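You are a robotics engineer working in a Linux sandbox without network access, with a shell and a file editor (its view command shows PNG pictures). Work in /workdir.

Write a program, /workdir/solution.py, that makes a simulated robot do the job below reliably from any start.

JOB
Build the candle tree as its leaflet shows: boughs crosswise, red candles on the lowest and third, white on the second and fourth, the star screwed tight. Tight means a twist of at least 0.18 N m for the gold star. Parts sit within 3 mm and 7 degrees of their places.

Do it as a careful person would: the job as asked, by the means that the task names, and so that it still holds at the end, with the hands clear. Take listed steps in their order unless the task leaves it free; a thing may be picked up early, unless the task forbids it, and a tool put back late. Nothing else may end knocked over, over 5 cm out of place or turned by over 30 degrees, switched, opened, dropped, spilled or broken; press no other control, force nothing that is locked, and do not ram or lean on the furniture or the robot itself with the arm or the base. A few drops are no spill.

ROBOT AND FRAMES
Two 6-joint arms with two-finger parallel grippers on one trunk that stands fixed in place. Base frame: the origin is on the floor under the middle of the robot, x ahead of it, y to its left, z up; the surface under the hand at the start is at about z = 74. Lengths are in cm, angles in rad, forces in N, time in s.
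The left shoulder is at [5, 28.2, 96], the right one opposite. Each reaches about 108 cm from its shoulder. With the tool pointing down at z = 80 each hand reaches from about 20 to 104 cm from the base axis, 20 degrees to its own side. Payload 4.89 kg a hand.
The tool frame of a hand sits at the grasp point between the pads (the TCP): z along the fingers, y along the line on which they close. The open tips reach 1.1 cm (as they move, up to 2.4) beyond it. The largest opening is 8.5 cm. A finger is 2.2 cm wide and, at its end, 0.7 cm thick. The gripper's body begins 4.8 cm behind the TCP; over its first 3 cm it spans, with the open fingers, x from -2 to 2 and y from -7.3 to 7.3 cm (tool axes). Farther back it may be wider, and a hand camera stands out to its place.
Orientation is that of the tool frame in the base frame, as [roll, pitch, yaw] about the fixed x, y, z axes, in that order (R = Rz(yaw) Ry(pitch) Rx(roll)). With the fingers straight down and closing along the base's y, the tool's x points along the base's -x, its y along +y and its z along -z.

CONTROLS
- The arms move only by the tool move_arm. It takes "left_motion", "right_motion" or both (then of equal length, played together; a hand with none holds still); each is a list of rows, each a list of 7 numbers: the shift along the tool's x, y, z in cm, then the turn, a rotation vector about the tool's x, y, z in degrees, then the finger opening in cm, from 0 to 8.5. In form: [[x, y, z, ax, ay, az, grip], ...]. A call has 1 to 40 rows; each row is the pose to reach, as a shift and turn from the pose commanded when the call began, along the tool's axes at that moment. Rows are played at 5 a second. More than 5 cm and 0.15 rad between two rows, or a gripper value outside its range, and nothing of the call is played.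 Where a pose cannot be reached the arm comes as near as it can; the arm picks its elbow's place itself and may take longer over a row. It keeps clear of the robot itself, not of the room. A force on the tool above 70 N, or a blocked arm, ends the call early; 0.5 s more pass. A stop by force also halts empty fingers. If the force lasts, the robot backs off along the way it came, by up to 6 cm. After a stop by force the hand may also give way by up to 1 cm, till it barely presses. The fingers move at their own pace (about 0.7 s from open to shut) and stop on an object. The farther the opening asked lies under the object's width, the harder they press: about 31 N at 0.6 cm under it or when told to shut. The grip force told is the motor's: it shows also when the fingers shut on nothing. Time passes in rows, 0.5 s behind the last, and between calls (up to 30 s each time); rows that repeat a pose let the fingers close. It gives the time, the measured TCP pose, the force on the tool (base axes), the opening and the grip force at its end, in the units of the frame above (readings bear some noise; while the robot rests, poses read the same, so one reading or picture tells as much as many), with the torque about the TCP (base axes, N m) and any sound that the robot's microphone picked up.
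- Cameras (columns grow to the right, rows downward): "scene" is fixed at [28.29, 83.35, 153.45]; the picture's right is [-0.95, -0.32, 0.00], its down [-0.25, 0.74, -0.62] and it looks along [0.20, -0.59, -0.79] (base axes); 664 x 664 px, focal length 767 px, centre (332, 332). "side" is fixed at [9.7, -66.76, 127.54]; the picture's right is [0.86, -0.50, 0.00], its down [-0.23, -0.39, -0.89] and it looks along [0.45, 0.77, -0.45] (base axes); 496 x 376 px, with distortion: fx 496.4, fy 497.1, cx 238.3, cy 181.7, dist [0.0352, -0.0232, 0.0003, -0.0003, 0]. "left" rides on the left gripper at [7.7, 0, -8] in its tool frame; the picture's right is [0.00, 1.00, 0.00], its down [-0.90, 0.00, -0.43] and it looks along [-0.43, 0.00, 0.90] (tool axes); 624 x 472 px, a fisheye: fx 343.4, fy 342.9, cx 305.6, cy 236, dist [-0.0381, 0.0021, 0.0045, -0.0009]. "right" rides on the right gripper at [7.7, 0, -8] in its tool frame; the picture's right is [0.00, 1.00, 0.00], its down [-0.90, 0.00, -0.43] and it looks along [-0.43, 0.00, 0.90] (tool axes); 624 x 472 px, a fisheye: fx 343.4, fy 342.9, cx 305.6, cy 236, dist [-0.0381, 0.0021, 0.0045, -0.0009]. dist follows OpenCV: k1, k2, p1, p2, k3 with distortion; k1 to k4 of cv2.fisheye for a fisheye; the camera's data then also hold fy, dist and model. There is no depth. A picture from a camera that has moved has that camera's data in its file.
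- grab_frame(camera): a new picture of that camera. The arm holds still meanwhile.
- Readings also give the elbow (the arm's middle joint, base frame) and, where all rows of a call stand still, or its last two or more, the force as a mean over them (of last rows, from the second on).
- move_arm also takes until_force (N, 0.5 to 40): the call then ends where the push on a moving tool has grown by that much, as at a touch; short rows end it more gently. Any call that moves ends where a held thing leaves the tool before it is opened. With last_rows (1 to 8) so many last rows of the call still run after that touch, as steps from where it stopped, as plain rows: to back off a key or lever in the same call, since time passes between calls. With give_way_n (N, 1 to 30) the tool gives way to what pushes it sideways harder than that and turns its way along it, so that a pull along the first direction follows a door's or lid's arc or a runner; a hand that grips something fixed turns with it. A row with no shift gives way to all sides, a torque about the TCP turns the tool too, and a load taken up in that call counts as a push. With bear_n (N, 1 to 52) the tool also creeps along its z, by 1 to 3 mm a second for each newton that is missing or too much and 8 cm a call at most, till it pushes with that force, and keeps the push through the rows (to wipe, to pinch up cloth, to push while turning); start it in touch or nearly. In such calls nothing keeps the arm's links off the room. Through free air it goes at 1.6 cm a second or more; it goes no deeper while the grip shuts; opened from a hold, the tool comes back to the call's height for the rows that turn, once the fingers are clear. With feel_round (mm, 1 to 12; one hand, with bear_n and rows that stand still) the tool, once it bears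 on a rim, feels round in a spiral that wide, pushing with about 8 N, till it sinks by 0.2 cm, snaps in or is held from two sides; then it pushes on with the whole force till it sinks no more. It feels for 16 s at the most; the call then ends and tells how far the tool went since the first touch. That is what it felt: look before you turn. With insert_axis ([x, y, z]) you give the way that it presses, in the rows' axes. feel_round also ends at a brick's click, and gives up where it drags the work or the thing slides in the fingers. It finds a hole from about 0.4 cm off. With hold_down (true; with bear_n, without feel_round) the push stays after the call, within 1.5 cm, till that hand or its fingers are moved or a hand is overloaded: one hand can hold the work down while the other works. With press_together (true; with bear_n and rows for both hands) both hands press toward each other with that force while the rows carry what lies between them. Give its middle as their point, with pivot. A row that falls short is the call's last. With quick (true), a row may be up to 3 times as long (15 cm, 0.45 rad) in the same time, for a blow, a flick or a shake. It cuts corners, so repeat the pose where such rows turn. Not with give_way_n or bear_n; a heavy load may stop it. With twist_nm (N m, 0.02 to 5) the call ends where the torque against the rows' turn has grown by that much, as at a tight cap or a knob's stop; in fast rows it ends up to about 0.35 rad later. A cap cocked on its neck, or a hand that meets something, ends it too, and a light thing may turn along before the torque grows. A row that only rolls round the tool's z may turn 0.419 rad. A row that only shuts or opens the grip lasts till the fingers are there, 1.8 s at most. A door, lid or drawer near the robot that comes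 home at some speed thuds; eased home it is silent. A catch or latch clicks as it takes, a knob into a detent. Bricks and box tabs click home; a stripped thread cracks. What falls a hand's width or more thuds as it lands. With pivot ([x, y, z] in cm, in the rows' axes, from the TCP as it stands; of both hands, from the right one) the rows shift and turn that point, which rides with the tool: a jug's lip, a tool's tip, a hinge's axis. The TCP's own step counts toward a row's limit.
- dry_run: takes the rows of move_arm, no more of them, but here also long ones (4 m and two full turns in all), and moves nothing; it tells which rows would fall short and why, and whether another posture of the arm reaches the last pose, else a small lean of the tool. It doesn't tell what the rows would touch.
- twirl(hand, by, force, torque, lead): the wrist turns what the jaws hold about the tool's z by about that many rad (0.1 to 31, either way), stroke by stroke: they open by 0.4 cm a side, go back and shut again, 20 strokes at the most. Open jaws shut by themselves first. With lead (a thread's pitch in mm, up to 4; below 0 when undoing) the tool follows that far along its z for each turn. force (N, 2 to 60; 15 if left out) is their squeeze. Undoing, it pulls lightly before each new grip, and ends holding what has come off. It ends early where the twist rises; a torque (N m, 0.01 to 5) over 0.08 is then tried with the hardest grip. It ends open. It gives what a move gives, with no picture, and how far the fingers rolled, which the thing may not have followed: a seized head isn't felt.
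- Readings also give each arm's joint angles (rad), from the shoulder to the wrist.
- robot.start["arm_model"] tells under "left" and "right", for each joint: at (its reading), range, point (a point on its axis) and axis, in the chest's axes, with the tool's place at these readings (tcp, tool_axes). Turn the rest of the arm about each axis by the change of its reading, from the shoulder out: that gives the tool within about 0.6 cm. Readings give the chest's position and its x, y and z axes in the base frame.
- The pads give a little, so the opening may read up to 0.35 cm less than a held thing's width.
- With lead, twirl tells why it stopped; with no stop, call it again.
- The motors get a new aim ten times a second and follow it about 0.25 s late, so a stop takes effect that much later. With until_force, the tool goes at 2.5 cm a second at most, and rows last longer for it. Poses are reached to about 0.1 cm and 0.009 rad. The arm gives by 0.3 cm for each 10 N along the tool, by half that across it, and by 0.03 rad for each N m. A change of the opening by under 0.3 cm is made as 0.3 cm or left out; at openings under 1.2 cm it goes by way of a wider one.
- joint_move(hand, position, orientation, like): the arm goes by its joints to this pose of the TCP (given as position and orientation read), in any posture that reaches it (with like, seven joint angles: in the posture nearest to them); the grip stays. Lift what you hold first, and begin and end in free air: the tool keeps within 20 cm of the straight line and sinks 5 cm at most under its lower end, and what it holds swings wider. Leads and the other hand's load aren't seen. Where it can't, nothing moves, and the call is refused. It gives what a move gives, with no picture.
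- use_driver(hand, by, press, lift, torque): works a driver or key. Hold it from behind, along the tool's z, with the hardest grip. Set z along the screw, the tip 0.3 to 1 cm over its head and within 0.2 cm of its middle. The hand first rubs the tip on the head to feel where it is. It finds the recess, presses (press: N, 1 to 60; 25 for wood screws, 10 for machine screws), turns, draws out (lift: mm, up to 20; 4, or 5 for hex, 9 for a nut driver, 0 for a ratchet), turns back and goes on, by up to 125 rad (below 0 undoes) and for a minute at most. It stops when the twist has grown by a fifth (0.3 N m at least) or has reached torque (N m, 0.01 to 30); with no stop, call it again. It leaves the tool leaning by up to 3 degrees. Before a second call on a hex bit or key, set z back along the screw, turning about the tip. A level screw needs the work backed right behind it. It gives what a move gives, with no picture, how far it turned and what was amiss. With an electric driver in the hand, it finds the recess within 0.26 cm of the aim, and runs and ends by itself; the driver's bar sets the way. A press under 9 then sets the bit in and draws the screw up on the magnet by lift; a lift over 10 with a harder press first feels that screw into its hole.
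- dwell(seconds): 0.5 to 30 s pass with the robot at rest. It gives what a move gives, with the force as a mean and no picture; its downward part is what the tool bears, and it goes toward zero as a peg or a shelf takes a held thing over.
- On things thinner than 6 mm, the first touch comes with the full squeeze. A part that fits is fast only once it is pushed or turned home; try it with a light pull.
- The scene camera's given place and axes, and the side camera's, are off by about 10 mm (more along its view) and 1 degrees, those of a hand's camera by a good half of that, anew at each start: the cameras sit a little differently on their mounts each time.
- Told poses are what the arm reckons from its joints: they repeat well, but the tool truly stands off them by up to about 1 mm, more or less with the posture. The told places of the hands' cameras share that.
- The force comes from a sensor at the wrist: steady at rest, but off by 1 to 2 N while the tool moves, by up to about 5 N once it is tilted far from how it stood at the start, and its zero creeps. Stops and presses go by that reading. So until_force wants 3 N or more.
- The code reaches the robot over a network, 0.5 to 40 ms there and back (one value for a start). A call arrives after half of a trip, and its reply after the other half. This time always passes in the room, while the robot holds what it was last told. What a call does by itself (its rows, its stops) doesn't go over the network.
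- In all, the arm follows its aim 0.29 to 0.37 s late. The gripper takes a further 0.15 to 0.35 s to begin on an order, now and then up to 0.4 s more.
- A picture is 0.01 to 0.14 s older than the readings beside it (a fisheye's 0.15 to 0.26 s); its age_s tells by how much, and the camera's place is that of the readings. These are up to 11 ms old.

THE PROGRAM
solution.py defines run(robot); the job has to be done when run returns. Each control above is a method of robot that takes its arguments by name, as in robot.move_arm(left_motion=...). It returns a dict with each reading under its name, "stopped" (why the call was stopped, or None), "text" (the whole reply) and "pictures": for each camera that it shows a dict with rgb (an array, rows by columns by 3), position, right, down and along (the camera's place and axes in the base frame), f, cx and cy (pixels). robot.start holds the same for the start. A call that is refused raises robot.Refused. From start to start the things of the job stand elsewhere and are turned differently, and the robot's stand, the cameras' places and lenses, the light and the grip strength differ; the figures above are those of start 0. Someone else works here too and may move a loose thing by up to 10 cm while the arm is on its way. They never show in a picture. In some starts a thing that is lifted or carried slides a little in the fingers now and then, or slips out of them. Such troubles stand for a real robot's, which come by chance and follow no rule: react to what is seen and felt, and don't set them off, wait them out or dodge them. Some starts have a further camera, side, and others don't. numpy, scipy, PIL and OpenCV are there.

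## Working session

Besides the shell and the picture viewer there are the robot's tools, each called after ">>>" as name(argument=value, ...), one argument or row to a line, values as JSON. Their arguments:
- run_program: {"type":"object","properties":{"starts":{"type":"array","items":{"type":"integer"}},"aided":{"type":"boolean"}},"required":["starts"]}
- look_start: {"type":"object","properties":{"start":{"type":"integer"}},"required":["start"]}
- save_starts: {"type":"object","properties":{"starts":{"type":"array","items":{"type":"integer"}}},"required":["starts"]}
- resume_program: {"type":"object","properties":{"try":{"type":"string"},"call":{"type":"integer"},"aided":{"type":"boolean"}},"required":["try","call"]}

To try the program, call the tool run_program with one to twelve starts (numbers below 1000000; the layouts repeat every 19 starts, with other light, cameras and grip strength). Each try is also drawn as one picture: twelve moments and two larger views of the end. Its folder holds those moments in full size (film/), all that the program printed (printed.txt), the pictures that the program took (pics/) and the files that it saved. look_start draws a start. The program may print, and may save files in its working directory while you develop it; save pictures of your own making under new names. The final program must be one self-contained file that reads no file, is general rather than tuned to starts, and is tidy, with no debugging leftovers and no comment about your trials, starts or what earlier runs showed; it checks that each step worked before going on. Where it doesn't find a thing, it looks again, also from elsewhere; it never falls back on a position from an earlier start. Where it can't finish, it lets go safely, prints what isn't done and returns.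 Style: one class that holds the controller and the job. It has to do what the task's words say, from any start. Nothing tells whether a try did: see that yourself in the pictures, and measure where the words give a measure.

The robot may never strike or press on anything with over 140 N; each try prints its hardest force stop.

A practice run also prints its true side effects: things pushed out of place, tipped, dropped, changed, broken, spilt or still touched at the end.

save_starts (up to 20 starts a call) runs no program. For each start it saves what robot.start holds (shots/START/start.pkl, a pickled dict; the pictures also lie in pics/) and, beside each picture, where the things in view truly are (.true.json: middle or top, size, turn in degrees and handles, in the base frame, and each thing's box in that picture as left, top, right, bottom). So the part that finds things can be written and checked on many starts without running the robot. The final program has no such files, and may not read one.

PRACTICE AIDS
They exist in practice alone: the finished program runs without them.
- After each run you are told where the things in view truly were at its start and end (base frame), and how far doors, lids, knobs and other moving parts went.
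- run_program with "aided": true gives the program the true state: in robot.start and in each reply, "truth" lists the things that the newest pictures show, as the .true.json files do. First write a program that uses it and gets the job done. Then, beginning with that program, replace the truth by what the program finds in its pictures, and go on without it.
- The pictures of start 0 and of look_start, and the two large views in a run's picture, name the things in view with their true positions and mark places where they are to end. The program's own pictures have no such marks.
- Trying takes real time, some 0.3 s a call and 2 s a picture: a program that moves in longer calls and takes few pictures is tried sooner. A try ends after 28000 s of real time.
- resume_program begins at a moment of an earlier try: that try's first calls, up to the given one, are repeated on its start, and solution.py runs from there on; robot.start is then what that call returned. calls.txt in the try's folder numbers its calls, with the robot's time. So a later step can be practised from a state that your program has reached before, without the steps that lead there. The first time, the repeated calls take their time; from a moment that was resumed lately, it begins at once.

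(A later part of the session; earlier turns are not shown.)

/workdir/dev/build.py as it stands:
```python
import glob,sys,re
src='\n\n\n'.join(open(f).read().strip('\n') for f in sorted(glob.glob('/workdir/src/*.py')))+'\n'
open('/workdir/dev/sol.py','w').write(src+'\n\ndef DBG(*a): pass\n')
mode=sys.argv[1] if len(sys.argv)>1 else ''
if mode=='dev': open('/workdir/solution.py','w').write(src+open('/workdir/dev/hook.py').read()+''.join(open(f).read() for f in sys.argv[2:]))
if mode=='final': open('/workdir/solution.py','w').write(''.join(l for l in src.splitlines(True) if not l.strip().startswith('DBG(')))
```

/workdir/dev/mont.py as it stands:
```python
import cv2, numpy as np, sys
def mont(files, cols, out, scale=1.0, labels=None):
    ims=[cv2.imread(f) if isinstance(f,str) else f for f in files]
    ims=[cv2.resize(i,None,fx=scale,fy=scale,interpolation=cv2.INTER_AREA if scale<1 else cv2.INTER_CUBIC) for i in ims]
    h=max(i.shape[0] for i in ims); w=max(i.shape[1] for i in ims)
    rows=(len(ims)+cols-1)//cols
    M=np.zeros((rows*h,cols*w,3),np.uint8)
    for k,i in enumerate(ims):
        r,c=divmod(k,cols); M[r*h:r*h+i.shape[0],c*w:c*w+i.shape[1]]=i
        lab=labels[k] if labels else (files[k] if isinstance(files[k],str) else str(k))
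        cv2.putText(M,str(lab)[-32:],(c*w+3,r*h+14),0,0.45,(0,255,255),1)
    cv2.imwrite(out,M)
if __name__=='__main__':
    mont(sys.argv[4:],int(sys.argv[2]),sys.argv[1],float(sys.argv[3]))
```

>>> run_program(
  starts=[1,2,3,4],
  aided=true,
)

```text
start 1: the program ran to its end; ended at 1777 s after 1134 calls; force stops 0; side effects: none; picture: runs/015_start1/film.png
truly, at the start (base frame, cm): red tree stand middle [45.4, 18.3, 85.5], turned 96.0 degrees; longest green bough middle [47.0, 49.3, 74.6], turned 5.0 degrees; red candle middle [58.2, 0.8, 77.3], turned 90.0 degrees; red candle middle [62.7, -3.7, 77.3], turned 90.0 degrees; wooden bead middle [52.0, -13.5, 75.2], turned 12.0 degrees; long green bough middle [44.2, 62.2, 74.6], turned 168.0 degrees; white candle middle [58.2, -8.2, 77.3], turned 90.0 degrees; white candle middle [62.7, -12.7, 77.3], turned 90.0 degrees; wooden bead middle [43.7, -0.4, 75.2], turned -51.0 degrees; middle green bough middle [61.2, 27.5, 74.6], turned -68.0 degrees; red candle middle [58.2, -12.7, 77.3], turned 90.0 degrees; red candle middle [62.7, 0.8, 77.3], turned 90.0 degrees; wooden bead middle [43.1, 5.6, 75.2], turned -6.0 degrees; short green bough middle [50.1, 55.3, 74.6], turned 0.0 degrees; white candle middle [58.2, -3.7, 77.3], turned 90.0 degrees; white candle middle [62.7, -8.2, 77.3], turned 90.0 degrees
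truly, at the end (base frame, cm): red tree stand middle [45.4, 18.3, 85.5], turned 96.0 degrees; longest green bough middle [45.4, 18.3, 77.8], turned 9.0 degrees; red candle middle [56.6, 20.2, 80.2], turned -36.0 degrees; red candle middle [38.1, 17.1, 87.6], turned 10.0 degrees; wooden bead middle [45.4, 18.3, 90.7], turned 139.0 degrees; long green bough middle [45.4, 18.3, 81.5], turned -80.0 degrees; white candle middle [47.0, 9.0, 83.9], turned 99.0 degrees; white candle middle [44.6, 23.6, 91.3], turned 98.0 degrees; wooden bead middle [45.4, 18.3, 87.0], turned 49.0 degrees; middle green bough middle [45.4, 18.3, 85.2], turned 9.0 degrees; red candle middle [34.2, 16.5, 80.2], turned 55.0 degrees; red candle middle [52.7, 19.4, 87.6], turned 54.0 degrees; wooden bead middle [45.4, 18.4, 79.6], turned 88.0 degrees; short green bough middle [45.4, 18.3, 88.9], turned 98.0 degrees; white candle middle [43.9, 27.5, 83.9], turned 100.0 degrees; white candle middle [46.2, 13.0, 91.3], turned 39.0 degrees
Trying again: the 10 cm bough is not where it was.
Trying again: the 10 cm bough is not where it was.
Trying again: the 10 cm bough is not where it was.
Trying again: the 10 cm bough is not where it was.
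Trying again: the 10 cm bough is not where it was.
Trying again: no 10 cm bough was found.
Traceback (most recent call last):
  File "solution.py", line 1649, in run
    try: _run(_Counted(robot))
         ~~~~^^^^^^^^^^^^^^^^^
  File "solution.py", line 1583, in run
    TreeBuilder(robot).build()
    ~~~~~~~~~~~~~~~~~~~~~~~~^^
  File "solution.py", line 1565, in build
    bough = self.persist(self.add, f"{length} cm bough", self.stand, seat)
  File "solution.py", line 1551, in persist
    result = step(*details)
  File "solution.py", line 1522, in add
    self.fetch(name, host.pose @ seat)
    ~~~~~~~~~~^^^^^^^^^^^^^^^^^^^^^^^^
  File "solution.py", line 1233, in fetch
    self.pick(plan)
    ~~~~~~~~~^^^^^^
  File "solution.py", line 1152, in pick
    self.locate(part, views)
    ~~~~~~~~~~~^^^^^^^^^^^^^
  File "solution.py", line 1078, in locate
    raise RuntimeError(f"the {part.name} is not where it was")
RuntimeError: the 10 cm bough is not where it was

start 2: the program ran to its end; ended at 326 s after 197 calls; force stops 0; side effects: tr bough3 is still touched; picture: runs/015_start2/film.png
truly, at the start (base frame, cm): red tree stand middle [46.0, 18.0, 85.5], turned -168.0 degrees; longest green bough middle [45.4, 46.7, 74.6], turned 9.0 degrees; red candle middle [58.4, -5.8, 77.3], turned 82.0 degrees; red candle middle [62.2, -10.9, 77.3], turned 82.0 degrees; wooden bead middle [56.9, 1.2, 75.2], turned 28.0 degrees; long green bough middle [48.0, 54.8, 74.6], turned -2.0 degrees; white candle middle [57.1, -14.7, 77.3], turned 82.0 degrees; white candle middle [61.0, -19.8, 77.3], turned 82.0 degrees; wooden bead middle [45.8, 5.5, 75.2], turned 53.0 degrees; middle green bough middle [50.6, 39.0, 74.6], turned -3.0 degrees; red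 candle middle [56.5, -19.2, 77.3], turned 82.0 degrees; red candle middle [62.9, -6.4, 77.3], turned 82.0 degrees; wooden bead middle [51.0, -28.8, 75.2], turned -136.0 degrees; short green bough middle [46.2, 31.8, 74.6], turned 175.0 degrees; white candle middle [57.8, -10.2, 77.3], turned 82.0 degrees; white candle middle [61.6, -15.3, 77.3], turned 82.0 degrees
truly, at the end (base frame, cm): red tree stand middle [46.0, 18.0, 85.5], turned -168.0 degrees; longest green bough middle [46.0, 17.9, 77.8], turned -166.0 degrees; red candle middle [57.0, 20.7, 80.2], turned 1.0 degrees; red candle middle [62.2, -10.9, 77.3], turned 82.0 degrees; wooden bead middle [56.9, 1.2, 75.2], turned 28.0 degrees; long green bough middle [48.0, 54.8, 74.6], turned -2.0 degrees; white candle middle [57.1, -14.7, 77.3], turned 82.0 degrees; white candle middle [61.0, -19.8, 77.3], turned 82.0 degrees; wooden bead middle [46.0, 18.0, 79.6], turned 129.0 degrees; middle green bough middle [50.6, 39.0, 74.6], turned -3.0 degrees; red candle middle [34.9, 15.2, 80.2], turned 1.0 degrees; red candle middle [62.9, -6.4, 77.3], turned 82.0 degrees; wooden bead middle [51.0, -28.8, 75.2], turned -136.0 degrees; short green bough middle [46.2, 31.9, 77.9], turned 174.0 degrees; white candle middle [57.8, -10.2, 77.3], turned 82.0 degrees; white candle middle [61.6, -15.3, 77.3], turned 82.0 degrees
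Trying again: there is no free way for the left hand.
Trying again: there is no free way for the left hand.
Trying again: there is no free way for the left hand.
Trying again: there is no free way for the left hand.
Trying again: there is no free way for the left hand.
Trying again: there is no free way for the left hand.
Traceback (most recent call last):
  File "solution.py", line 1649, in run
    try: _run(_Counted(robot))
         ~~~~^^^^^^^^^^^^^^^^^
  File "solution.py", line 1583, in run
    TreeBuilder(robot).build()
    ~~~~~~~~~~~~~~~~~~~~~~~~^^
  File "solution.py", line 1565, in build
    bough = self.persist(self.add, f"{length} cm bough", self.stand, seat)
  File "solution.py", line 1551, in persist
    result = step(*details)
  File "solution.py", line 1529, in add
    return self.put_away(hand)
           ~~~~~~~~~~~~~^^^^^^
  File "solution.py", line 1543, in put_away
    return self.set_down(hand, goal.pose @ inv(held.inner))
           ~~~~~~~~~~~~~^^^^^^^^^^^^^^^^^^^^^^^^^^^^^^^^^^^
  File "solution.py", line 1322, in set_down
    self.travel(hand, shift(z=4) @ tool)
    ~~~~~~~~~~~^^^^^^^^^^^^^^^^^^^^^^^^^
  File "solution.py", line 951, in travel
    raise RuntimeError(f"there is no free way for the {hand} hand")
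RuntimeError: there is no free way for the left hand

start 3: the program ran to its end; ended at 928 s after 601 calls; force stops 0; side effects: none; picture: runs/015_start3/film.png
truly, at the start (base frame, cm): red tree stand middle [51.3, 13.0, 85.5], turned 138.0 degrees; longest green bough middle [54.8, 39.1, 74.6], turned 1.0 degrees; red candle middle [58.6, -10.2, 77.3], turned 90.0 degrees; red candle middle [63.1, -14.7, 77.3], turned 90.0 degrees; wooden bead middle [34.5, 24.4, 75.2], turned 115.0 degrees; long green bough middle [47.9, 50.9, 74.6], turned -1.0 degrees; white candle middle [58.6, -19.2, 77.3], turned 90.0 degrees; white candle middle [63.1, -23.7, 77.3], turned 90.0 degrees; wooden bead middle [50.2, -24.1, 75.2], turned -123.0 degrees; middle green bough middle [49.2, 26.1, 74.6], turned -1.0 degrees; red candle middle [58.6, -23.7, 77.3], turned 90.0 degrees; red candle middle [63.1, -10.2, 77.3], turned 90.0 degrees; wooden bead middle [44.9, -26.7, 75.2], turned 2.0 degrees; short green bough middle [52.2, 45.1, 74.6], turned 0.0 degrees; white candle middle [58.6, -14.7, 77.3], turned 90.0 degrees; white candle middle [63.1, -19.2, 77.3], turned 90.0 degrees
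truly, at the end (base frame, cm): red tree stand middle [51.3, 13.0, 85.5], turned 138.0 degrees; longest green bough middle [51.3, 13.0, 77.8], turned -40.0 degrees; red candle middle [58.6, -10.2, 77.3], turned 90.0 degrees; red candle middle [63.1, -14.7, 77.3], turned 90.0 degrees; wooden bead middle [34.5, 24.4, 75.2], turned 115.0 degrees; long green bough middle [47.9, 50.9, 74.6], turned -1.0 degrees; white candle middle [58.6, -19.2, 77.3], turned 90.0 degrees; white candle middle [63.0, -23.7, 77.3], turned 90.0 degrees; wooden bead middle [50.2, -24.1, 75.2], turned -123.0 degrees; middle green bough middle [65.0, 37.0, 74.6], turned -1.0 degrees; red candle middle [42.5, 20.4, 80.2], turned 94.0 degrees; red candle middle [60.0, 5.7, 80.2], turned -176.0 degrees; wooden bead middle [44.9, -26.7, 75.2], turned 2.0 degrees; short green bough middle [47.0, 39.9, 74.6], turned 45.0 degrees; white candle middle [58.6, -14.7, 77.3], turned 90.0 degrees; white candle middle [63.1, -19.2, 77.3], turned 90.0 degrees
Trying again: the 26 cm bough slipped out of the fingers.
Traceback (most recent call last):
  File "solution.py", line 1649, in run
    try: _run(_Counted(robot))
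         ~~~~^^^^^^^^^^^^^^^^^
  File "solution.py", line 1583, in run
    TreeBuilder(robot).build()
    ~~~~~~~~~~~~~~~~~~~~~~~~^^
  File "solution.py", line 1565, in build
    bough = self.persist(self.add, f"{length} cm bough", self.stand, seat)
  File "solution.py", line 1559, in persist
    raise RuntimeError("the work makes no headway")
RuntimeError: the work makes no headway

start 4: the program ran to its end; ended at 1817 s after 1238 calls; force stops 0; side effects: none; picture: runs/015_start4/film.png
truly, at the start (base frame, cm): red tree stand middle [55.8, 18.0, 85.5], turned -95.0 degrees; longest green bough middle [64.6, 55.3, 74.6], turned -3.0 degrees; red candle middle [55.0, 5.9, 77.3], turned 69.0 degrees; red candle middle [57.7, 0.1, 77.3], turned 69.0 degrees; wooden bead middle [38.6, 4.6, 75.2], turned -167.0 degrees; long green bough middle [43.8, 63.3, 74.6], turned 5.0 degrees; white candle middle [51.9, -2.5, 77.3], turned 69.0 degrees; white candle middle [54.5, -8.3, 77.3], turned 69.0 degrees; wooden bead middle [59.2, -14.9, 75.2], turned -31.0 degrees; middle green bough middle [57.2, 36.4, 74.6], turned 79.0 degrees; red candle middle [50.3, -6.7, 77.3], turned 69.0 degrees; red candle middle [59.2, 4.3, 77.3], turned 69.0 degrees; wooden bead middle [49.0, 35.0, 75.2], turned -145.0 degrees; short green bough middle [64.6, 41.0, 74.6], turned 98.0 degrees; white candle middle [53.4, 1.7, 77.3], turned 69.0 degrees; white candle middle [56.1, -4.1, 77.3], turned 69.0 degrees
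truly, at the end (base frame, cm): red tree stand middle [55.8, 18.0, 85.5], turned -95.0 degrees; longest green bough middle [55.8, 18.1, 77.8], turned -5.0 degrees; red candle middle [44.5, 19.1, 80.2], turned 135.0 degrees; red candle middle [48.4, 18.7, 87.6], turned 52.0 degrees; wooden bead middle [55.8, 18.1, 90.7], turned -137.0 degrees; long green bough middle [55.8, 18.0, 81.5], turned -96.0 degrees; white candle middle [56.7, 27.4, 83.9], turned 113.0 degrees; white candle middle [55.2, 12.7, 91.3], turned 99.0 degrees; wooden bead middle [59.2, -14.9, 75.2], turned -31.0 degrees; middle green bough middle [55.8, 18.1, 85.2], turned 175.0 degrees; red candle middle [63.2, 17.4, 87.6], turned 111.0 degrees; red candle middle [67.1, 17.0, 80.2], turned 67.0 degrees; wooden bead middle [55.8, 18.0, 79.6], turned 13.0 degrees; short green bough middle [55.8, 18.1, 88.9], turned -96.0 degrees; white candle middle [54.9, 8.7, 83.9], turned 179.0 degrees; white candle middle [56.4, 23.4, 91.3], turned 9.0 degrees
Trying again: the 10 cm bough is not where it was.
Trying again: the 10 cm bough is not where it was.
Trying again: no 10 cm bough was found.
Trying again: the 10 cm bough is not where it was.
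Trying again: no 10 cm bough was found.
Trying again: no 10 cm bough was found.
Traceback (most recent call last):
  File "solution.py", line 1649, in run
    try: _run(_Counted(robot))
         ~~~~^^^^^^^^^^^^^^^^^
  File "solution.py", line 1583, in run
    TreeBuilder(robot).build()
    ~~~~~~~~~~~~~~~~~~~~~~~~^^
  File "solution.py", line 1565, in build
    bough = self.persist(self.add, f"{length} cm bough", self.stand, seat)
  File "solution.py", line 1551, in persist
    result = step(*details)
  File "solution.py", line 1522, in add
    self.fetch(name, host.pose @ seat)
    ~~~~~~~~~~^^^^^^^^^^^^^^^^^^^^^^^^
  File "solution.py", line 1225, in fetch
    raise RuntimeError(f"no {name} was found")
RuntimeError: no 10 cm bough was found
```

```bash
cd /workdir && python dev/rep.py 015; ls runs/015_start1; cat dev/common.py
```

```text
== 015_start1 16  t 855 cpu 64 twist 0 []
   tree=0.78 treeerr=0.17 loc.bough=0.8 newest=0.72 held=0.8 push=4.8 sits=0.9 loc.bead=0.68 loc.red=0.9 bough=0.89 loc.white=0.67 loc.star=0.93
   #1 snag 21.19; #15 rise 0.45; #16 !the 10 cm bough is not where it was. x2; #16 stock ['10 cm bough'] cpu 79; #16 stock ['10 cm bough'] cpu 94; #16 !the 10 cm bough is not where it was.; #16 stock ['10 cm bough'] cpu 117; #16 stock ['10 cm bough'] cpu 131; #16 aside star [ 74. -20. 1.11] 2.16; #16 !the 10 cm bough is not where it was. x2; #16 stock ['10 cm bough'] cpu 163; #16 stock ['10 cm bough'] cpu 177; #16 stock ['10 cm bough'] cpu 192; #16 !no 10 cm bough was found.; #16 PRINT Traceback (most recent call last):
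== 015_start2 4  t 309 cpu 46 twist 0 []
   tree=0.89 treeerr=0.14 loc.bough=0.94 newest=0.73 held=0.91 push=0.9 sits=0.96 loc.bead=0.72 loc.red=0.94 bough=0.88
   #0 plan 26 cm bough 24 ('left', 3.33; #4 aside 14 cm bough [ 74. -17. 0.6] -0.06; #4 !there is no free way for the left hand. x6; #4 PRINT Traceback (most recent call last):
== 015_start3 4  t 345 cpu 54 twist 0 []
   tree=0.82 treeerr=0.14 loc.bough=0.9 newest=0.76 held=0.81 push=3.7 sits=0.86 loc.bead=0.76 loc.red=0.91 bough=0.79
   #0 !the 26 cm bough slipped out of the fingers.; #4 plan 22 cm bough 0 Non; #4 aside 18 cm bough [65. 37. 0.6] -0.01; #4 plan 22 cm bough 0 Non; #4 aside 14 cm bough [47. 40. 0.6] -0.25; #4 plan 22 cm bough 0 Non; #4 aside 14 cm bough [47. 40. 0.62] -0.32; #4 plan 22 cm bough 0 Non; #4 aside 14 cm bough [47. 40. 0.63] -0.32; #4 plan 22 cm bough 0 Non; #4 aside 14 cm bough [47. 40. 0.62] -0.31; #4 plan 22 cm bough 0 Non; #4 aside 14 cm bough [47. 40. 0.62] -0.31; #4 plan 22 cm bough 0 Non; #4 aside 14 cm bough [47. 40. 0.61] -0.31; #4 plan 22 cm bough 0 Non; #4 aside 14 cm bough [47. 40. 0.62] -0.31; #4 plan 22 cm bough 0 Non; #4 aside 14 cm bough [47. 40. 0.62] -0.31; #4 plan 22 cm bough 0 Non; #4 aside 14 cm bough [47. 40. 0.61] -0.31; #4 plan 22 cm bough 0 Non; #4 aside 14 cm bough [47. 40. 0.61] -0.31; #4 plan 22 cm bough 0 Non; #4 aside 14 cm bough [47. 40. 0.61] -0.31; #4 plan 22 cm bough 0 Non; #4 aside 14 cm bough [47. 40. 0.61] -0.31; #4 plan 22 cm bough 0 Non; #4 aside 14 cm bough [47. 40. 0.62] -0.31; #4 plan 22 cm bough 0 Non
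== 015_start4 16  t 863 cpu 65 twist 0 []
   tree=0.67 treeerr=0.3 loc.bough=0.85 newest=0.51 held=0.65 push=4.1 sits=0.0 loc.bead=0.71 loc.red=0.89 bough=0.67 loc.white=0.6
   #0 plan 26 cm bough 8 ('left', 4.76; #4 aside 18 cm bough [53. 49. 0.6] -0.23; #7 rise 0.78; #10 sits red candle [ 0. 0. 0. -0. -0. 0.] 0.00 0.00; #12 plan 14 cm bough 8 ('left', 3.48; #13 slid [-0.06, 0.02, 0.06, -0.0, 2.2, 0.0]; #15 slid [0.11, 0.04, -0.24, 0.03, -1.9, 0.0]; #16 !the 10 cm bough is not where it was. x2; #16 stock ['10 cm bough'] cpu 80; #16 stock ['10 cm bough'] cpu 94; #16 stock ['10 cm bough'] cpu 110; #16 !no 10 cm bough was found.; #16 !the 10 cm bough is not where it was.; #16 stock ['10 cm bough'] cpu 132; #16 stock ['10 cm bough'] cpu 147; #16 stock ['10 cm bough'] cpu 164; #16 !no 10 cm bough was found.; #16 stock ['10 cm bough'] cpu 178; #16 stock ['10 cm bough'] cpu 193; #16 !no 10 cm bough was found.; #16 stock ['10 cm bough'] cpu 207; #16 stock ['10 cm bough'] cpu 222; #16 PRINT Traceback (most recent call last):
calls.txt
dbg.pkl
film
film.png
log.txt
map114.png
map122.png
map145.png
map168.png
map176.png
map199.png
map222.png
map23.png
map232.png
map240.png
map263.png
map286.png
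map309.png
pics
printed.txt
snap10_339.pkl
snap11_364.pkl
snap12_390.pkl
snap13_415.pkl
snap14_439.pkl
snap15_464.pkl
snap16_489.pkl
snap1_108.pkl
snap2_135.pkl
snap3_161.pkl
snap4_187.pkl
snap5_214.pkl
snap6_238.pkl
snap7_263.pkl
snap8_289.pkl
snap9_314.pkl
solution.py
import sys,os,pickle,time,json; sys.path.insert(0,'/workdir/dev')
os.system('cd /workdir && python dev/build.py')
from sol import *
from mont import mont
np.set_printoptions(precision=2,suppress=True,linewidth=200)
def tool_of(read,h):
    T=shift(*read[h+'_position']); T[:3,:3]=Rotation.from_euler('xyz',read[h+'_orientation']).as_matrix(); return T
def old_mount(m):
    return motion(np.r_[m[:3],-np.degrees(m[3:6])])
def load_log(folder,mounts=None):
    V=[]
    for l in pickle.load(open(folder+'/log.pkl','rb')):
        h=l['hand']
        if h not in HANDS: continue
        v=make_view(l['pic'],h,tool_of(l['read'],h),l['read'][h+'_width']); v.told=shift(z=-74)@v.told; v.tool=shift(z=-74)@v.tool; v.truth=l['read'].get('truth'); v.tag=l['tag']; v.read=l['read']
        set_mount(v,old_mount(mounts[h]) if mounts else np.eye(4)); V.append(v)
    return V
def survey(s):
    C=pickle.load(open('/workdir/dev/cal008.pkl','rb'))
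    return load_log(f'/workdir/runs/008_start{s}',{h:C[s,h] for h in HANDS})
def bgr(v): return v.rgb[...,::-1].copy()
def prep(V):
    for h in HANDS:
        W=[v for v in V if v.hand==h]
        if W:
            t=table_tint(W[:12])
            for v in W: v.tint=t; v.maps={}
    return V
def draw(v,part,pose,others=(),floor=-1,size=None,im=None,col=(255,0,255),out=400):
    P,N,C=visible_edges(v,placed(part,pose),list(others),floor)
    if len(P)==0: return np.zeros((out,out,3),np.uint8)
    px=project(v,apply(pose,P)); c=(px.min(0)+px.max(0))/2; size=size or max(np.ptp(px,axis=0).max()*1.15+16,60)
    k=out/size; M=np.array([[k,0,out/2-k*c[0]],[0,k,out/2-k*c[1]]])
    im=cv2.warpAffine(bgr(v),M,(out,out),flags=cv2.INTER_CUBIC)
    for p in px@M[:,:2].T+M[:,2]: cv2.circle(im,tuple(np.round(p*8).astype(int).tolist()),8,col,-1,cv2.LINE_AA,3)
    return im
def part_named(n):
    return make_stand() if n=='stand' else make_bead() if n=='bead' else make_star() if n=='star' else make_candle(n.split()[0]) if 'candle' in n else make_bough(int(n.split()[0]),n.split()[0]!='10')
part_named=functools.lru_cache(None)(part_named)
def load_dbg(folder):
    D=pickle.load(open('/workdir/runs/'+folder+'/dbg.pkl','rb')); V=[]
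    for d in D['views']:
        v=Record(**d); v.rgb=cv2.imdecode(np.frombuffer(d['jpg'],np.uint8),1); v.maps={}; v.loads=[placed(part_named(n),p) for n,p in d['loads']]
        set_mount(v,inv(v.told)@v.pose); V.append(v)
    F=[Record(name=n,part=part_named(n),pose=p,views=[V[i] for i in vs],res=r,others=[placed(part_named(a),b) for a,b in o],floor=fl) for n,p,vs,r,o,fl in D['fits']]
    return Record(views=V,fits=F,D=D)
def truth_of(v,name):
    T=[t for t in v.truth or [] if name in t['name']]
    return np.array(T[0]['centre'])-(0,0,74) if T else None
def job_from(snap,start=0):
    class R:
        class Refused(Exception): pass
    R.start=pickle.load(open(f'/workdir/shots/{start}/start.pkl','rb'))
    J=TreeBuilder(R); S=pickle.load(open('/workdir/runs/'+snap,'rb')); pool=[J.stand]+J.loose
    for k,v in S.items():
        if isinstance(v,list):
            parts=[]
            for name,pose,seen,host,seat in v:
                p=pool.pop([q.name for q in pool].index(name)); p.pose,p.last_seen,p.host,p.seat=pose,seen,host,seat; parts.append(p)
            setattr(J,k,parts)
        elif isinstance(v,np.ndarray): setattr(J,k,v.astype(getattr(J,k).dtype))
        elif v is not None: setattr(J,k,v)
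    for p in J.tree+J.loose: p.host=p.host and [q for q in J.tree if q.name==p.host][0]
    return J
```

View /workdir/runs/015_start1/film.png

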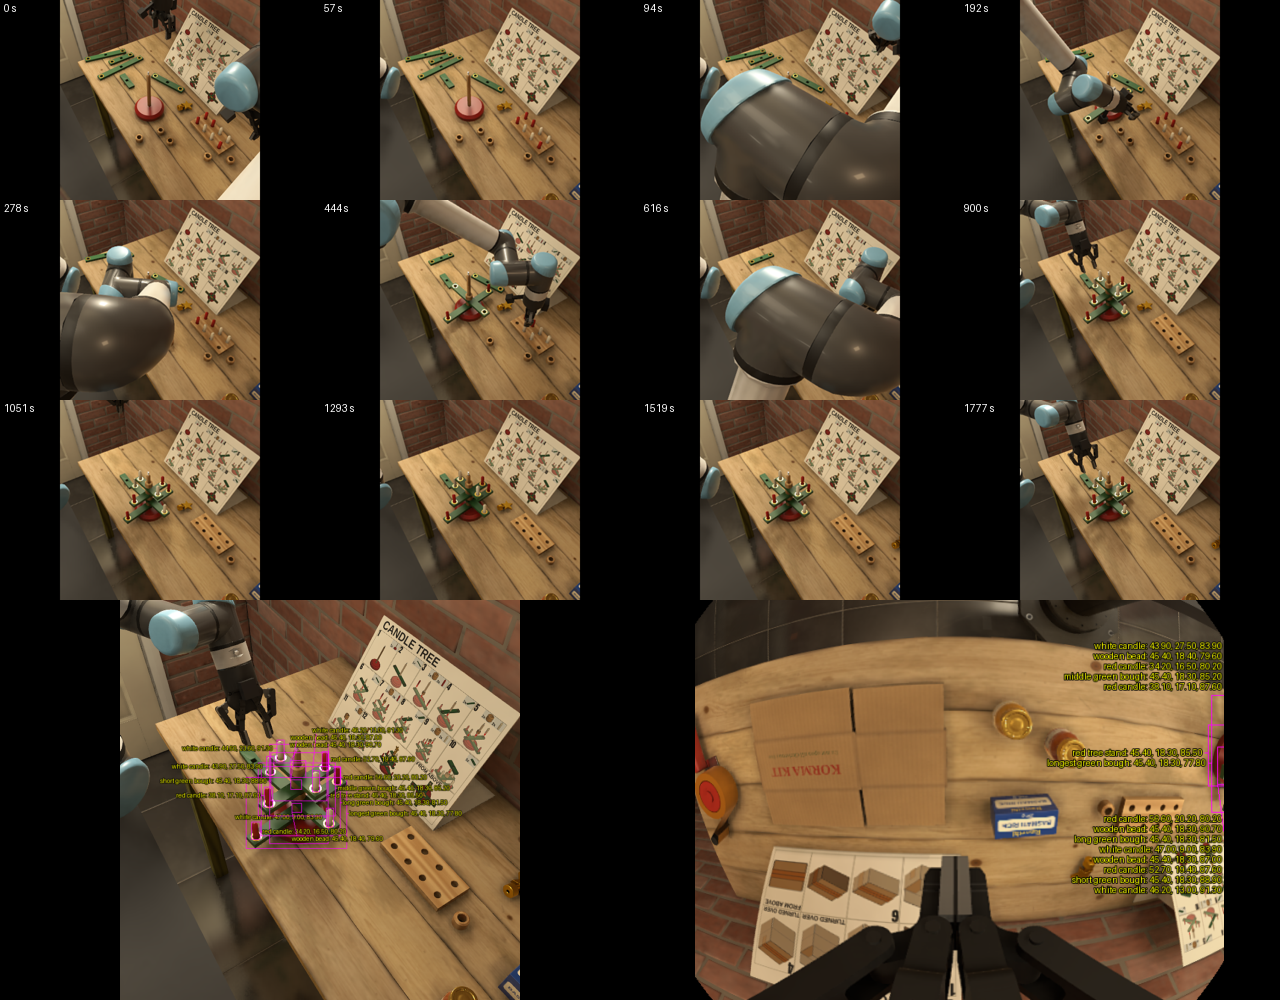

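```bash
cd /workdir && cat src/3_parts.py src/4_fit.py
```

```text
# ---------------------------------------------------------------- the parts
# A part is a set of convex pieces, with its origin in the middle of its foot and z up its axis.
# Marks are closed lines on level faces; rests are the attitudes in which it can lie on a table.

BASE_TOP, POST_TOP, STUD_TOP = 3.2, 21.6, 23.1
BOUGH_HEIGHT, BEAD_HEIGHT, CANDLE_HEIGHT = 1.2, 2.5, 5.4
CUP_INSET, CUP_FLOOR, RACK_FLOOR = 1.6, 0.3, 0.6
LEAFLET = ((26, "red"), (22, "white"), (18, "red"), (14, "white"), (10, None))  # bough length, candles


def piece(colour, *rings):
    points = np.vstack(rings)
    hull = ConvexHull(points)
    return Record(colour=colour, points=points[hull.vertices], planes=np.unique(hull.equations.round(4), axis=0),
                  centre=points.mean(0), radius=norm(points - points.mean(0), axis=1).max())


def lathe(colour, *profile, count=24):
    return piece(colour, *(circle(radius, z, count=count) for radius, z in profile))


def make_part(kind, name, pieces, marks=(), rests=(shift(),)):
    skin = []
    for item in pieces:
        low, high = item.points.min(0), item.points.max(0)
        axes = [np.linspace(a, b, int((b - a) / 0.2) + 2) for a, b in zip(low, high)]
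        points = np.stack(np.meshgrid(*axes), -1).reshape(-1, 3)
        depth = np.max([points @ plane[:3] + plane[3] for plane in item.planes], 0)
        skin += [item.points, points[(depth < 0.01) & (depth > -0.2)]]
    return Record(kind=kind, name=name, colour=pieces[0].colour, pieces=pieces, marks=list(marks), rests=rests,
                  skin=np.vstack(skin), pose=None, last_seen=None, host=None, seat=None)


def make_stand():
    return make_part("stand", "stand", [
        lathe("red", (6.47, 0), (6.47, 2.2), (5.3, BASE_TOP), count=48),
        piece("wood", rectangle(0.59, 0.59, BASE_TOP), rectangle(0.59, 0.59, 21.1), rectangle(0.4, 0.4, POST_TOP)),
        lathe("any", (0.3, POST_TOP), (0.3, STUD_TOP), count=12)])


def make_bough(length, cups):
    marks = [rectangle(0.75, 0.75, BOUGH_HEIGHT)]
    marks += [circle(1.2, BOUGH_HEIGHT, end * (length / 2 - CUP_INSET)) for end in (-1, 1) if cups]
    bar = piece("green", rectangle(length / 2, 1.5, 0), rectangle(length / 2, 1.5, BOUGH_HEIGHT))
    bough = make_part("bough", f"{length} cm bough", [bar], marks)
    bough.length = length
    return bough


def make_bead():
    body = lathe("wood", (1.25, 0), (1.5, 0.28), (1.5, 2.22), (1.25, BEAD_HEIGHT))
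    return make_part("bead", "bead", [body], [circle(0.83, 2.43), circle(0.83, 0.07)],
                     (shift(), shift(-1.25, 0, 1.5) @ turn(y=90)))


def make_candle(colour):
    body = lathe(colour, (0.65, 0), (0.65, 4.65), (0.22, 5.3), count=16)
    return make_part("candle", colour + " candle", [body], rests=(shift(), shift(-2.6, 0, 0.65) @ turn(y=90)))


def make_star():
    """The plate lies in the y-z plane."""
    pieces = [lathe("gold", (1.35, 0), (1.35, 1.4), (0.5, 1.9)), lathe("gold", (0.44, 1.9), (0.44, 3.4), count=12)]
    for point in range(5):
        angles = np.radians(72 * point + np.array([0, 36, 180, -36]))
        radii = np.array([2.8, 1.2, 0.5, 1.2])
        kite = np.c_[radii * np.sin(angles), 4.53 + radii * np.cos(angles)]
        pieces.append(piece("gold", *(np.c_[np.full(4, x), kite] for x in (-0.5, 0.5))))
    return make_part("star", "star", pieces, [circle(0.33, 0)], (shift(-3.5, 0, 1.35) @ turn(y=96.7), shift()))


def placed(part, pose):
    """A copy of the part at another pose."""
    return Record(**{**vars(part), "pose": pose})


def joined(parts):
    """A copy of the first part that carries the pieces of all."""
    pieces = [piece(item.colour, apply(inv(parts[0].pose) @ part.pose, item.points))
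              for part in parts for item in part.pieces]
    return Record(**{**vars(parts[0]), "pieces": pieces, "rests": (turn(z=bearing(parts[0].pose[:, 0])),)})


def lying(part):
    """Whether a part that has to be held from its top lies on its side."""
    return part.kind in ("star", "candle") and lean(part.pose) > 45


def middle(part):
    return apply(part.pose, (0, 0, part.skin[:, 2].max() / 2))
# ---------------------------------------------------------------- finding and measuring parts

def ramp(values, zero, one):
    return np.clip((values - zero) / (one - zero), 0, 1)


def colour_map(view, colour):
    """How well each pixel matches a paint, from 0 to 255."""
    if colour not in view.maps:
        warm, yellow, light = chroma(view.rgb)
        warm, yellow = warm - view.tint[0], yellow - view.tint[1]
        match = {"green": lambda: ramp(warm, -0.18, -0.3) * ramp(yellow, -0.42, -0.3),
                 "red": lambda: ramp(warm - 0.8 * yellow, 0.25, 0.42) * ramp(warm, -0.05, 0.05),
                 "gold": lambda: ramp(yellow - 0.6 * abs(warm), 0.2, 0.38),
                 "white": lambda: (ramp(yellow + 0.5 * warm, -0.04, -0.14) * ramp(abs(warm + 0.1), 0.22, 0.16)
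                                   * ramp(light, 3.6, 4.0)),
                 "wood": lambda: ramp(abs(warm - 0.08), 0.34, 0.24) * ramp(abs(yellow - 0.15), 0.4, 0.27),
                 "any": lambda: np.ones_like(warm)}[colour]()
        view.maps[colour] = (255 * match).astype(np.uint8)
    return view.maps[colour]


def crossing(planes, eye, points):
    """Where sight lines enter a convex piece, 1 being at the points; infinite where they miss it."""
    rate = (points - eye) @ planes[:, :3].T
    rate[abs(rate) < 1e-9] = 1e-9
    at = -(planes[:, :3] @ eye + planes[:, 3]) / rate
    enter, leave = np.where(rate < 0, at, 0).max(1), np.where(rate > 0, at, np.inf).min(1)
    return np.where(enter < leave, enter, np.inf)


def along_loop(loop, eye, spacing):
    """Points at even angles of sight along a closed line, and the line's direction there."""
    corners = np.vstack([loop, loop[:1]])
    steps = np.linspace(0, len(loop), 8 * len(loop) + 1)

    def at(places):
        return np.stack([np.interp(places, np.arange(len(corners)), axis) for axis in corners.T], 1)

    arc = np.r_[0, norm(np.diff(unit(at(steps) - eye), axis=0), axis=1).cumsum()]
    count = max(6, int(arc[-1] / spacing))
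    places = np.interp((np.arange(count) + 0.5) * arc[-1] / count, arc, steps)
    return at(places), unit(np.diff(corners, axis=0))[np.minimum(places.astype(int), len(loop) - 1)]


def visible_edges(view, part, others, floor):
    """Points on a part's outline and marks that a view can see: place, outward normal in the picture, paint."""
    pose = part.pose
    eye = apply(inv(pose), view.pose[:3, 3])
    loops = [(mark, "mark") for mark in part.marks]
    for item in part.pieces:
        sight = unit(item.points - eye)
        ahead = unit(sight.mean(0))
        flat = sight @ np.linalg.svd(ahead[None])[2][1:].T / np.maximum(sight @ ahead, 0.02)[:, None]
        loops.append((item.points[cv2.convexHull(flat.astype(np.float32), returnPoints=False)[:, 0]], item.colour))
    points, tangents, inner, colours = [], [], [], []
    for loop, colour in loops:
        places, ways = along_loop(loop, eye, 3.5 / view.focal[0])
        points.append(places)
        tangents.append(ways)
        inner.append(unit(loop.mean(0) - places))
        colours += [colour] * len(places)
    points, tangents, inner, colours = np.vstack(points), np.vstack(tangents), np.vstack(inner), np.array(colours)
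    world = apply(pose, points)
    pixels = project(view, world)
    normals = unit(project(view, apply(pose, points + 0.01 * tangents)) - pixels)[:, ::-1] * (1, -1)
    normals *= -np.sign((normals * (project(view, apply(pose, points + 0.01 * inner)) - pixels)).sum(1))[:, None]
    keep = (sample(view.free, pixels) == 255) & (world[:, 2] > floor)
    near = 1 - 0.15 / norm(points - eye, axis=1)
    for other in [part] + others:
        local, local_eye = apply(inv(other.pose), world), apply(inv(other.pose), view.pose[:3, 3])
        sight = unit(local - local_eye)
        for item in other.pieces:
            toward = item.centre - local_eye
            close = keep & (toward @ toward - (sight @ toward) ** 2 < (item.radius + 0.2) ** 2)
            if close.any():
                enter = crossing(item.planes + (0, 0, 0, 0.01 if other is part else -0.1), local_eye, local[close])
                keep[close] = (enter > near[close]) & ~(np.isfinite(enter) & (colours[close] == item.colour))
    return points[keep], normals[keep], colours[keep]


def find_edges(view, pixels, normals, colours, reach):
    """For each point the offset along its normal of the likeliest edge, and how distinct that is (0 to 1)."""
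    offsets = np.arange(-reach - 3, reach + 4)
    lines = pixels[:, None] + offsets[:, None] * normals[:, None]
    across = normals[:, None, ::-1] * (1, -1)
    profile = sum(sample(view.rgb, lines + k * across).astype(float) for k in (-1, 0, 1)) / 3
    slope = norm(profile[:, 4:-2] - profile[:, 2:-4], axis=2) / (profile.mean((1, 2))[:, None] + 30)
    slope = np.pad(slope, ((0, 0), (1, 1)), constant_values=9.0)
    paint = np.ones(lines.shape[:2])
    for colour in set(colours) - {"mark"}:
        paint[colours == colour] = sample(colour_map(view, colour), lines[colours == colour]) / 255
    inside, outside = np.maximum(paint[:, :-6], paint[:, 1:-5]), paint[:, 6:]
    strength = slope[:, 1:-1]
    merit = np.sqrt(strength) * (0.15 + 0.2 * inside + np.maximum(inside - outside, 0))
    merit *= (strength >= slope[:, :-2]) & (strength > slope[:, 2:])
    merit *= np.exp(-(offsets[3:-3] / reach) ** 2)
    rows, best = np.arange(len(pixels)), merit.argmax(1)
    before, peak, after = (slope[rows, best + k] for k in range(3))
    fraction = np.clip((after - before) / (2 * np.maximum(2 * peak - before - after, 1e-6)), -0.5, 0.5)
    distinct = ramp(peak, 0.04, 0.22) * (merit[rows, best] > 0) * (0.4 + 0.6 * inside[rows, best])
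    return best - reach + fraction, distinct


def fit(part, pose, views, spread, others=(), floor=-1.0, pivot=shift()):
    """Moves a pose till the part's edges lie on those in the pictures.

    `spread` is the expected error along and about the axes of `pivot`, a frame on the part. Gives the
    pose, the share of the visible edges that were found, and the same share for the marks alone."""
    tries = [align(part, pose, views, spread, others, floor, pivot, reaches)
             for reaches in ((8, 6, 4, 3, 3), (40, 30, 20, 14, 9, 6, 4, 3))]
    DBG("fit", part, pose, views, tries[int(tries[1].score > tries[0].score + 0.02)], others, floor)
    return tries[int(tries[1].score > tries[0].score + 0.02)]


def align(part, pose, views, spread, others, floor, pivot, reaches):
    def moved(change):
        return pose @ pivot @ motion(change) @ inv(pivot)

    spread = np.r_[spread, 0.7]  # the last unknown is a common widening of the outline, in pixels
    state = np.zeros(7)
    for reach in reaches:
        change = (state * spread)[:6]
        now, nudged = moved(change), [moved(change + step) for step in 0.01 * np.eye(6)]
        slopes, offsets, distinct, marked = [], [], [], []
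        for view in views:
            hiding = list(others) + [load for load in view.loads if load.skin is not part.skin]
            points, normals, colours = visible_edges(view, placed(part, now), hiding, floor)
            if len(points) < 6:
                continue
            pixels = project(view, apply(now, points))
            offset, weight = find_edges(view, pixels, normals, colours, reach)
            columns = [((project(view, apply(near, points)) - pixels) * normals).sum(1) / 0.01 for near in nudged]
            slopes.append(np.stack(columns + [colours != "mark"], 1) * spread)
            offsets.append(offset - slopes[-1][:, 6] * state[6])
            distinct.append(weight)
            marked.append(colours == "mark")
        if sum(map(len, offsets)) < 12:
            return Record(pose=pose, score=0.0, marks=0.0)
        slopes, offsets, distinct, marked = map(np.concatenate, (slopes, offsets, distinct, marked))
        step = np.zeros(7)
        for scale in reach * np.array([1.0, 0.5, 0.25, 0.2]):
            weights = distinct / (1 + ((offsets - slopes @ step) / scale) ** 2) / 3
            step = np.linalg.solve(slopes.T * weights @ slopes + np.eye(7), slopes.T * weights @ offsets - state)
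        state += step
    found = distinct * ramp(abs(offsets - slopes @ step), 2.0, 1.0)
    return Record(pose=moved((state * spread)[:6]), score=found.mean(),
                  marks=found[marked].mean() if marked.any() else 0.0)


def cells(points):
    """Rows and columns of points in a plan map."""
    index = np.round((np.asarray(points)[..., :2] - (AREA[0], AREA[2])) / CELL).astype(int)
    return np.clip(index[..., 0], 0, PLAN[0] - 1), np.clip(index[..., 1], 0, PLAN[1] - 1)


def top_map(parts):
    """Plan map of the parts' heights; far below the table where there is none."""
    tops = np.full(PLAN, -99, np.float32)
    for part in parts:
        points = apply(part.pose, part.skin)
        np.maximum.at(tops, cells(points), points[:, 2].astype(np.float32))
    return tops


def evidence(views, heights, region):
    """Plan maps of how well the views agree that there is a surface with each paint."""
    rows, cols = np.nonzero(region)
    padding = -len(rows) % 100 + 100
    rows, cols = np.pad(rows, (0, padding)).reshape(100, -1), np.pad(cols, (0, padding)).reshape(100, -1)
    maps = {colour: np.zeros(PLAN, np.float32) for colour in ("green", "red", "white", "gold", "wood")}
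    for level, colours in ((0.9, maps), (4.0, ("red", "white")), (heights[rows, cols] - 0.5, maps)):
        surface = grid(CELL)[rows, cols]
        surface[..., 2] = level
        total, sums = np.full(rows.shape, 0.05), dict.fromkeys(colours, 0.0)
        for view in views:
            pixels, seen = plan_view(view, surface)
            weight = seen * np.square(unit(surface - view.pose[:3, 3])[..., 2]) ** 2
            total += weight
            for colour in colours:
                sums[colour] += weight * sample(colour_map(view, colour), pixels) / 255
        for colour in colours:
            maps[colour][rows, cols] = np.maximum(maps[colour][rows, cols], sums[colour] / total * (total > 0.8))
    return maps


def candidates(part, rest, plan, allowed, count):
    """Spots at which the outline of a resting part best fits a plan map of its paint."""
    points = apply(rest, part.skin)[:, :2]
    half = int((norm(points, axis=1).max() + 1.5) / CELL)
    shape = np.zeros((2 * half + 1,) * 2, np.float32)
    shape[tuple((np.round(points / CELL).astype(int) + half).T)] = 1
    border = cv2.dilate(shape, disc(1.25)) - cv2.dilate(shape, disc(0.5))
    template = shape / shape.sum() - border / border.sum()
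    period = 360 if lean(rest) > 45 else 180 if part.kind in ("bough", "star") else 1
    best, best_yaw = np.zeros(PLAN, np.float32), np.zeros(PLAN)
    for yaw in range(0, period, 3 if part.kind == "bough" else 12):
        turned = cv2.warpAffine(template, cv2.getRotationMatrix2D((half, half), yaw, 1), template.shape)
        match = cv2.filter2D(plan, -1, turned, borderType=cv2.BORDER_CONSTANT)
        best_yaw[match > best] = yaw
        best = np.maximum(best, match)
    spots = []
    best *= allowed
    while len(spots) < count and best.max() > 0.2:
        row, col = np.unravel_index(best.argmax(), PLAN)
        spots.append(shift(AREA[0] + row * CELL, AREA[2] + col * CELL) @ turn(z=best_yaw[row, col]))
        best[cv2.dilate(top_map([placed(part, spots[-1] @ rest)]), disc(1.5)) > 0] = 0
    return spots


def nearest_views(views, point, count):
    seeing = [view for view in views if sample(view.free, project(view, [point]))[0] == 255]
    return sorted(seeing, key=lambda view: norm(view.pose[:3, 3] - point))[:count]


def believable(part, result, expected=False):
    """Whether a fit shows the part. Less is asked where it is expected than in a search."""
    ease = 0.7 if expected else 1.0
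    marked = part.kind == "bough" or (part.kind == "bead" and lean(result.pose) < 45)
    return (result.score > ease * (0.72 if part.colour in ("red", "green") and part.kind != "stand" else 0.55)
            and (result.marks > ease * 0.78 or not marked))


def measure_loose(part, pose, views, others):
    """Fits a loose part. One that lies flat, or stands upright, is taken to do so exactly."""
    standing = part.kind == "candle" and lean(pose) < 45
    floor = pose[2, 3] + 1.5 if standing else -1
    free = fit(part, pose, views, (0.7, 0.7, 0.7, 6, 6, 6), others, floor=floor)
    foot = RACK_FLOOR if standing and free.pose[2, 3] > RACK_FLOOR / 2 else 0
    if lean(free.pose) < 12 and abs(free.pose[2, 3] - foot) < 0.6:
        level = shift(*middle(placed(part, free.pose))[:2], foot) @ turn(z=bearing(free.pose[:, 0]))
        flat = fit(part, level, views, (0.5, 0.5, 0.005, 0.01, 0.01, 4), others, floor=floor)
        if flat.score > free.score - 0.1:
            return flat
    return free


def read_scene(views):
    """What a set of views from above shows: relief, paints, and where low things such as parts may be."""
    measured = relief(views)
    heights = filled(measured)
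    ground = cv2.morphologyEx(heights, cv2.MORPH_OPEN, disc(2.75))
    maps = evidence(views, heights, cv2.dilate(measured, disc(5)) >= 0)
    maps["wood"] *= ramp(heights - ground, 0.9, 1.8) * ramp(heights - ground, 4.6, 3.8)
    low = (cv2.dilate(measured, disc(1)) >= 0) & (cv2.dilate(cv2.erode(heights, disc(1.75)), disc(3.5)) < 8)
    return Record(views=views, measured=measured, peaks=cv2.dilate(heights, disc(0.5)), ground=ground, maps=maps,
                  low=low)


def detect(wanted, known, scene):
    """Gives a pose to each of the wanted parts that the scene shows, apart from the known parts."""
    known = list(known)
    for name in dict.fromkeys(part.name for part in wanted):
        missing = [part for part in wanted if part.name == name]
        model = missing[0]
        for rest in model.rests:
            if not missing:
                break
            upright = lean(rest) < 45
            racked = upright and model.kind == "candle"
            yaws = {"stand": (0, 30, 60)} if upright else {"bead": range(0, 180, 20), "candle": (0, 180)}
            taken = cv2.dilate(top_map(known), disc(0.5)) > 0
            results = []
            allowed = scene.low & (scene.peaks >= 3 * racked)
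            for spot in candidates(model, rest, scene.maps[model.colour] * ~taken, allowed, len(missing) + 3):
                under = scene.ground[cells(spot[:3, 3])]
                lifts = [RACK_FLOOR] if racked else [0] + [under - 0.3] * int(under > 1.2)
                near = nearest_views(scene.views, spot[:3, 3] + (0, 0, 2), 5)
                others = [part for part in known if apart(part.pose, spot) < 20]
                fits = [measure_loose(model, shift(z=lift) @ spot @ turn(z=yaw) @ rest, near, others)
                        for lift in lifts for yaw in yaws.get(model.kind, (0,))]
                DBG("cand", name, lying, spot[:2, 3], max((round(f.score, 2), round(f.marks, 2)) for f in fits))
                results += [result for result in fits if believable(model, result)]
            for result in sorted(results, key=lambda result: -result.score):
                centre = middle(placed(model, result.pose))
                if missing and all(norm(centre - middle(part)) > 2.5 for part in known if part.colour == model.colour):
                    missing[0].pose = result.pose
                    known.append(missing.pop(0))
```

```bash
cd /workdir && grep -h "10 cm" runs/015_start1/log.txt | head -30; echo; grep -h "10 cm" runs/015_start4/log.txt | head -20
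```

```text
    cand 10 cm bough <function lying at 0x7f4191c914e0> [45. 39.] (0.95, 0.95)
    cand 10 cm bough <function lying at 0x7f4191c914e0> [45.   45.75] (0.5, 0.3)
    cand 10 cm bough <function lying at 0x7f4191c914e0> [48.25 41.  ] (0.25, 0.04)
    cand 10 cm bough <function lying at 0x7f4191c914e0> [45.   32.25] (0.35, 0.31)
     10 cm bough [45.09 39.04  0.6 ] 0 None
plan 10 cm bough 20 ('left', 0.04, [array([ 45.07,  41.64,   2.9 , -23.42, -23.57, -87.41]), array([ 42.88,  17.93,  20.9 ,   2.46, -29.93,   9.19])])
    fit 183 10 cm bough [106] [ 0.04  0.03  0.04  0.1   0.77 -0.09] 0.87 0.52
    fit 184 10 cm bough [106] [ 0.01 -0.   -0.    0.    0.   -0.01] 0.87 0.54
    fit 185 10 cm bough [106] [ 0.    0.   -0.    0.02  0.42 -0.  ] 0.87 0.53
locate 10 cm bough 0.87 0.54 0.87
PRINT Trying again: the 10 cm bough is not where it was.
    cand 10 cm bough <function lying at 0x7f4191c914e0> [45. 39.] (0.93, 0.93)
    cand 10 cm bough <function lying at 0x7f4191c914e0> [56.   16.75] (0.27, 0.0)
    cand 10 cm bough <function lying at 0x7f4191c914e0> [36.5 13.5] (0.24, 0.6)
    cand 10 cm bough <function lying at 0x7f4191c914e0> [45.25 32.25] (0.39, 0.33)
     10 cm bough [45.11 39.    0.6 ] 0 None
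plan 10 cm bough 20 ('left', 0.03, [array([ 45.09,  41.6 ,   2.9 , -23.45, -23.55, -87.52]), array([ 42.88,  17.93,  20.9 ,   2.46, -29.93,   9.19])])
    fit 186 10 cm bough [114] [ 0.04  0.01  0.05  0.01  0.62 -0.02] 0.87 0.52
    fit 187 10 cm bough [114] [ 0.01 -0.   -0.   -0.    0.    0.01] 0.87 0.53
    fit 188 10 cm bough [114] [ 0.   -0.   -0.    0.    0.34  0.  ] 0.87 0.52
locate 10 cm bough 0.87 0.53 0.87
PRINT Trying again: the 10 cm bough is not where it was.
    cand 10 cm bough <function lying at 0x7f4191c914e0> [45.25 32.75] (0.38, 0.3)
    cand 10 cm bough <function lying at 0x7f4191c914e0> [45.   45.25] (0.36, 0.29)
    cand 10 cm bough <function lying at 0x7f4191c914e0> [55.75 16.  ] (0.11, 0.23)
    cand 10 cm bough <function lying at 0x7f4191c914e0> [36.5 13.5] (0.23, 0.0)
stock ['10 cm bough'] cpu 79
    cand 10 cm bough <function lying at 0x7f4191c914e0> [45.   45.25] (0.33, 0.26)
    cand 10 cm bough <function lying at 0x7f4191c914e0> [45.   32.75] (0.35, 0.27)
    cand 10 cm bough <function lying at 0x7f4191c914e0> [41.75 41.5 ] (0.16, 0.2)

    cand 10 cm bough <function lying at 0x7f3e12ad54e0> [39.75 41.75] (0.85, 0.93)
    cand 10 cm bough <function lying at 0x7f3e12ad54e0> [42.75 44.75] (0.25, 0.09)
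    cand 10 cm bough <function lying at 0x7f3e12ad54e0> [46.5 41.5] (0.33, 0.29)
    cand 10 cm bough <function lying at 0x7f3e12ad54e0> [36.25 38.75] (0.19, 0.07)
     10 cm bough [39.84 41.75  0.6 ] 0 None
plan 10 cm bough 26 ('left', 1.43, [array([39.84, 41.75,  2.9 ,  0.  , -0.  , -2.46]), array([55.65, 17.98, 20.9 , -0.  ,  0.  , -5.32])])
    fit 190 10 cm bough [116] [ 0.04  0.03 -0.05 -0.03 -0.53 -0.11] 0.86 0.41
    fit 191 10 cm bough [116] [ 0.  0. -0. -0.  0. -0.] 0.85 0.37
    fit 192 10 cm bough [116] [ 0.   -0.   -0.01 -0.01  0.01 -0.  ] 0.86 0.37
locate 10 cm bough 0.85 0.37 0.86
PRINT Trying again: the 10 cm bough is not where it was.
    cand 10 cm bough <function lying at 0x7f3e12ad54e0> [39.75 41.75] (0.85, 0.89)
    cand 10 cm bough <function lying at 0x7f3e12ad54e0> [66.25 14.  ] (0.31, 0.74)
    cand 10 cm bough <function lying at 0x7f3e12ad54e0> [49.25 12.5 ] (0.06, 0.07)
    cand 10 cm bough <function lying at 0x7f3e12ad54e0> [60.    5.75] (0.14, 0.46)
     10 cm bough [39.81 41.72  0.6 ] 0 None
plan 10 cm bough 24 ('left', 1.44, [array([39.81, 41.72,  2.9 , -0.  ,  0.  , -2.48]), array([55.65, 17.98, 20.9 , -0.  ,  0.  , -5.32])])
    fit 193 10 cm bough [124] [ 0.07  0.07 -0.04 -0.22 -0.7  -0.11] 0.88 0.49
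    fit 194 10 cm bough [124] [ 0.01  0.   -0.   -0.   -0.    0.  ] 0.86 0.44
    fit 195 10 cm bough [124] [ 0.   -0.   -0.   -0.01 -0.03 -0.  ] 0.86 0.44
```

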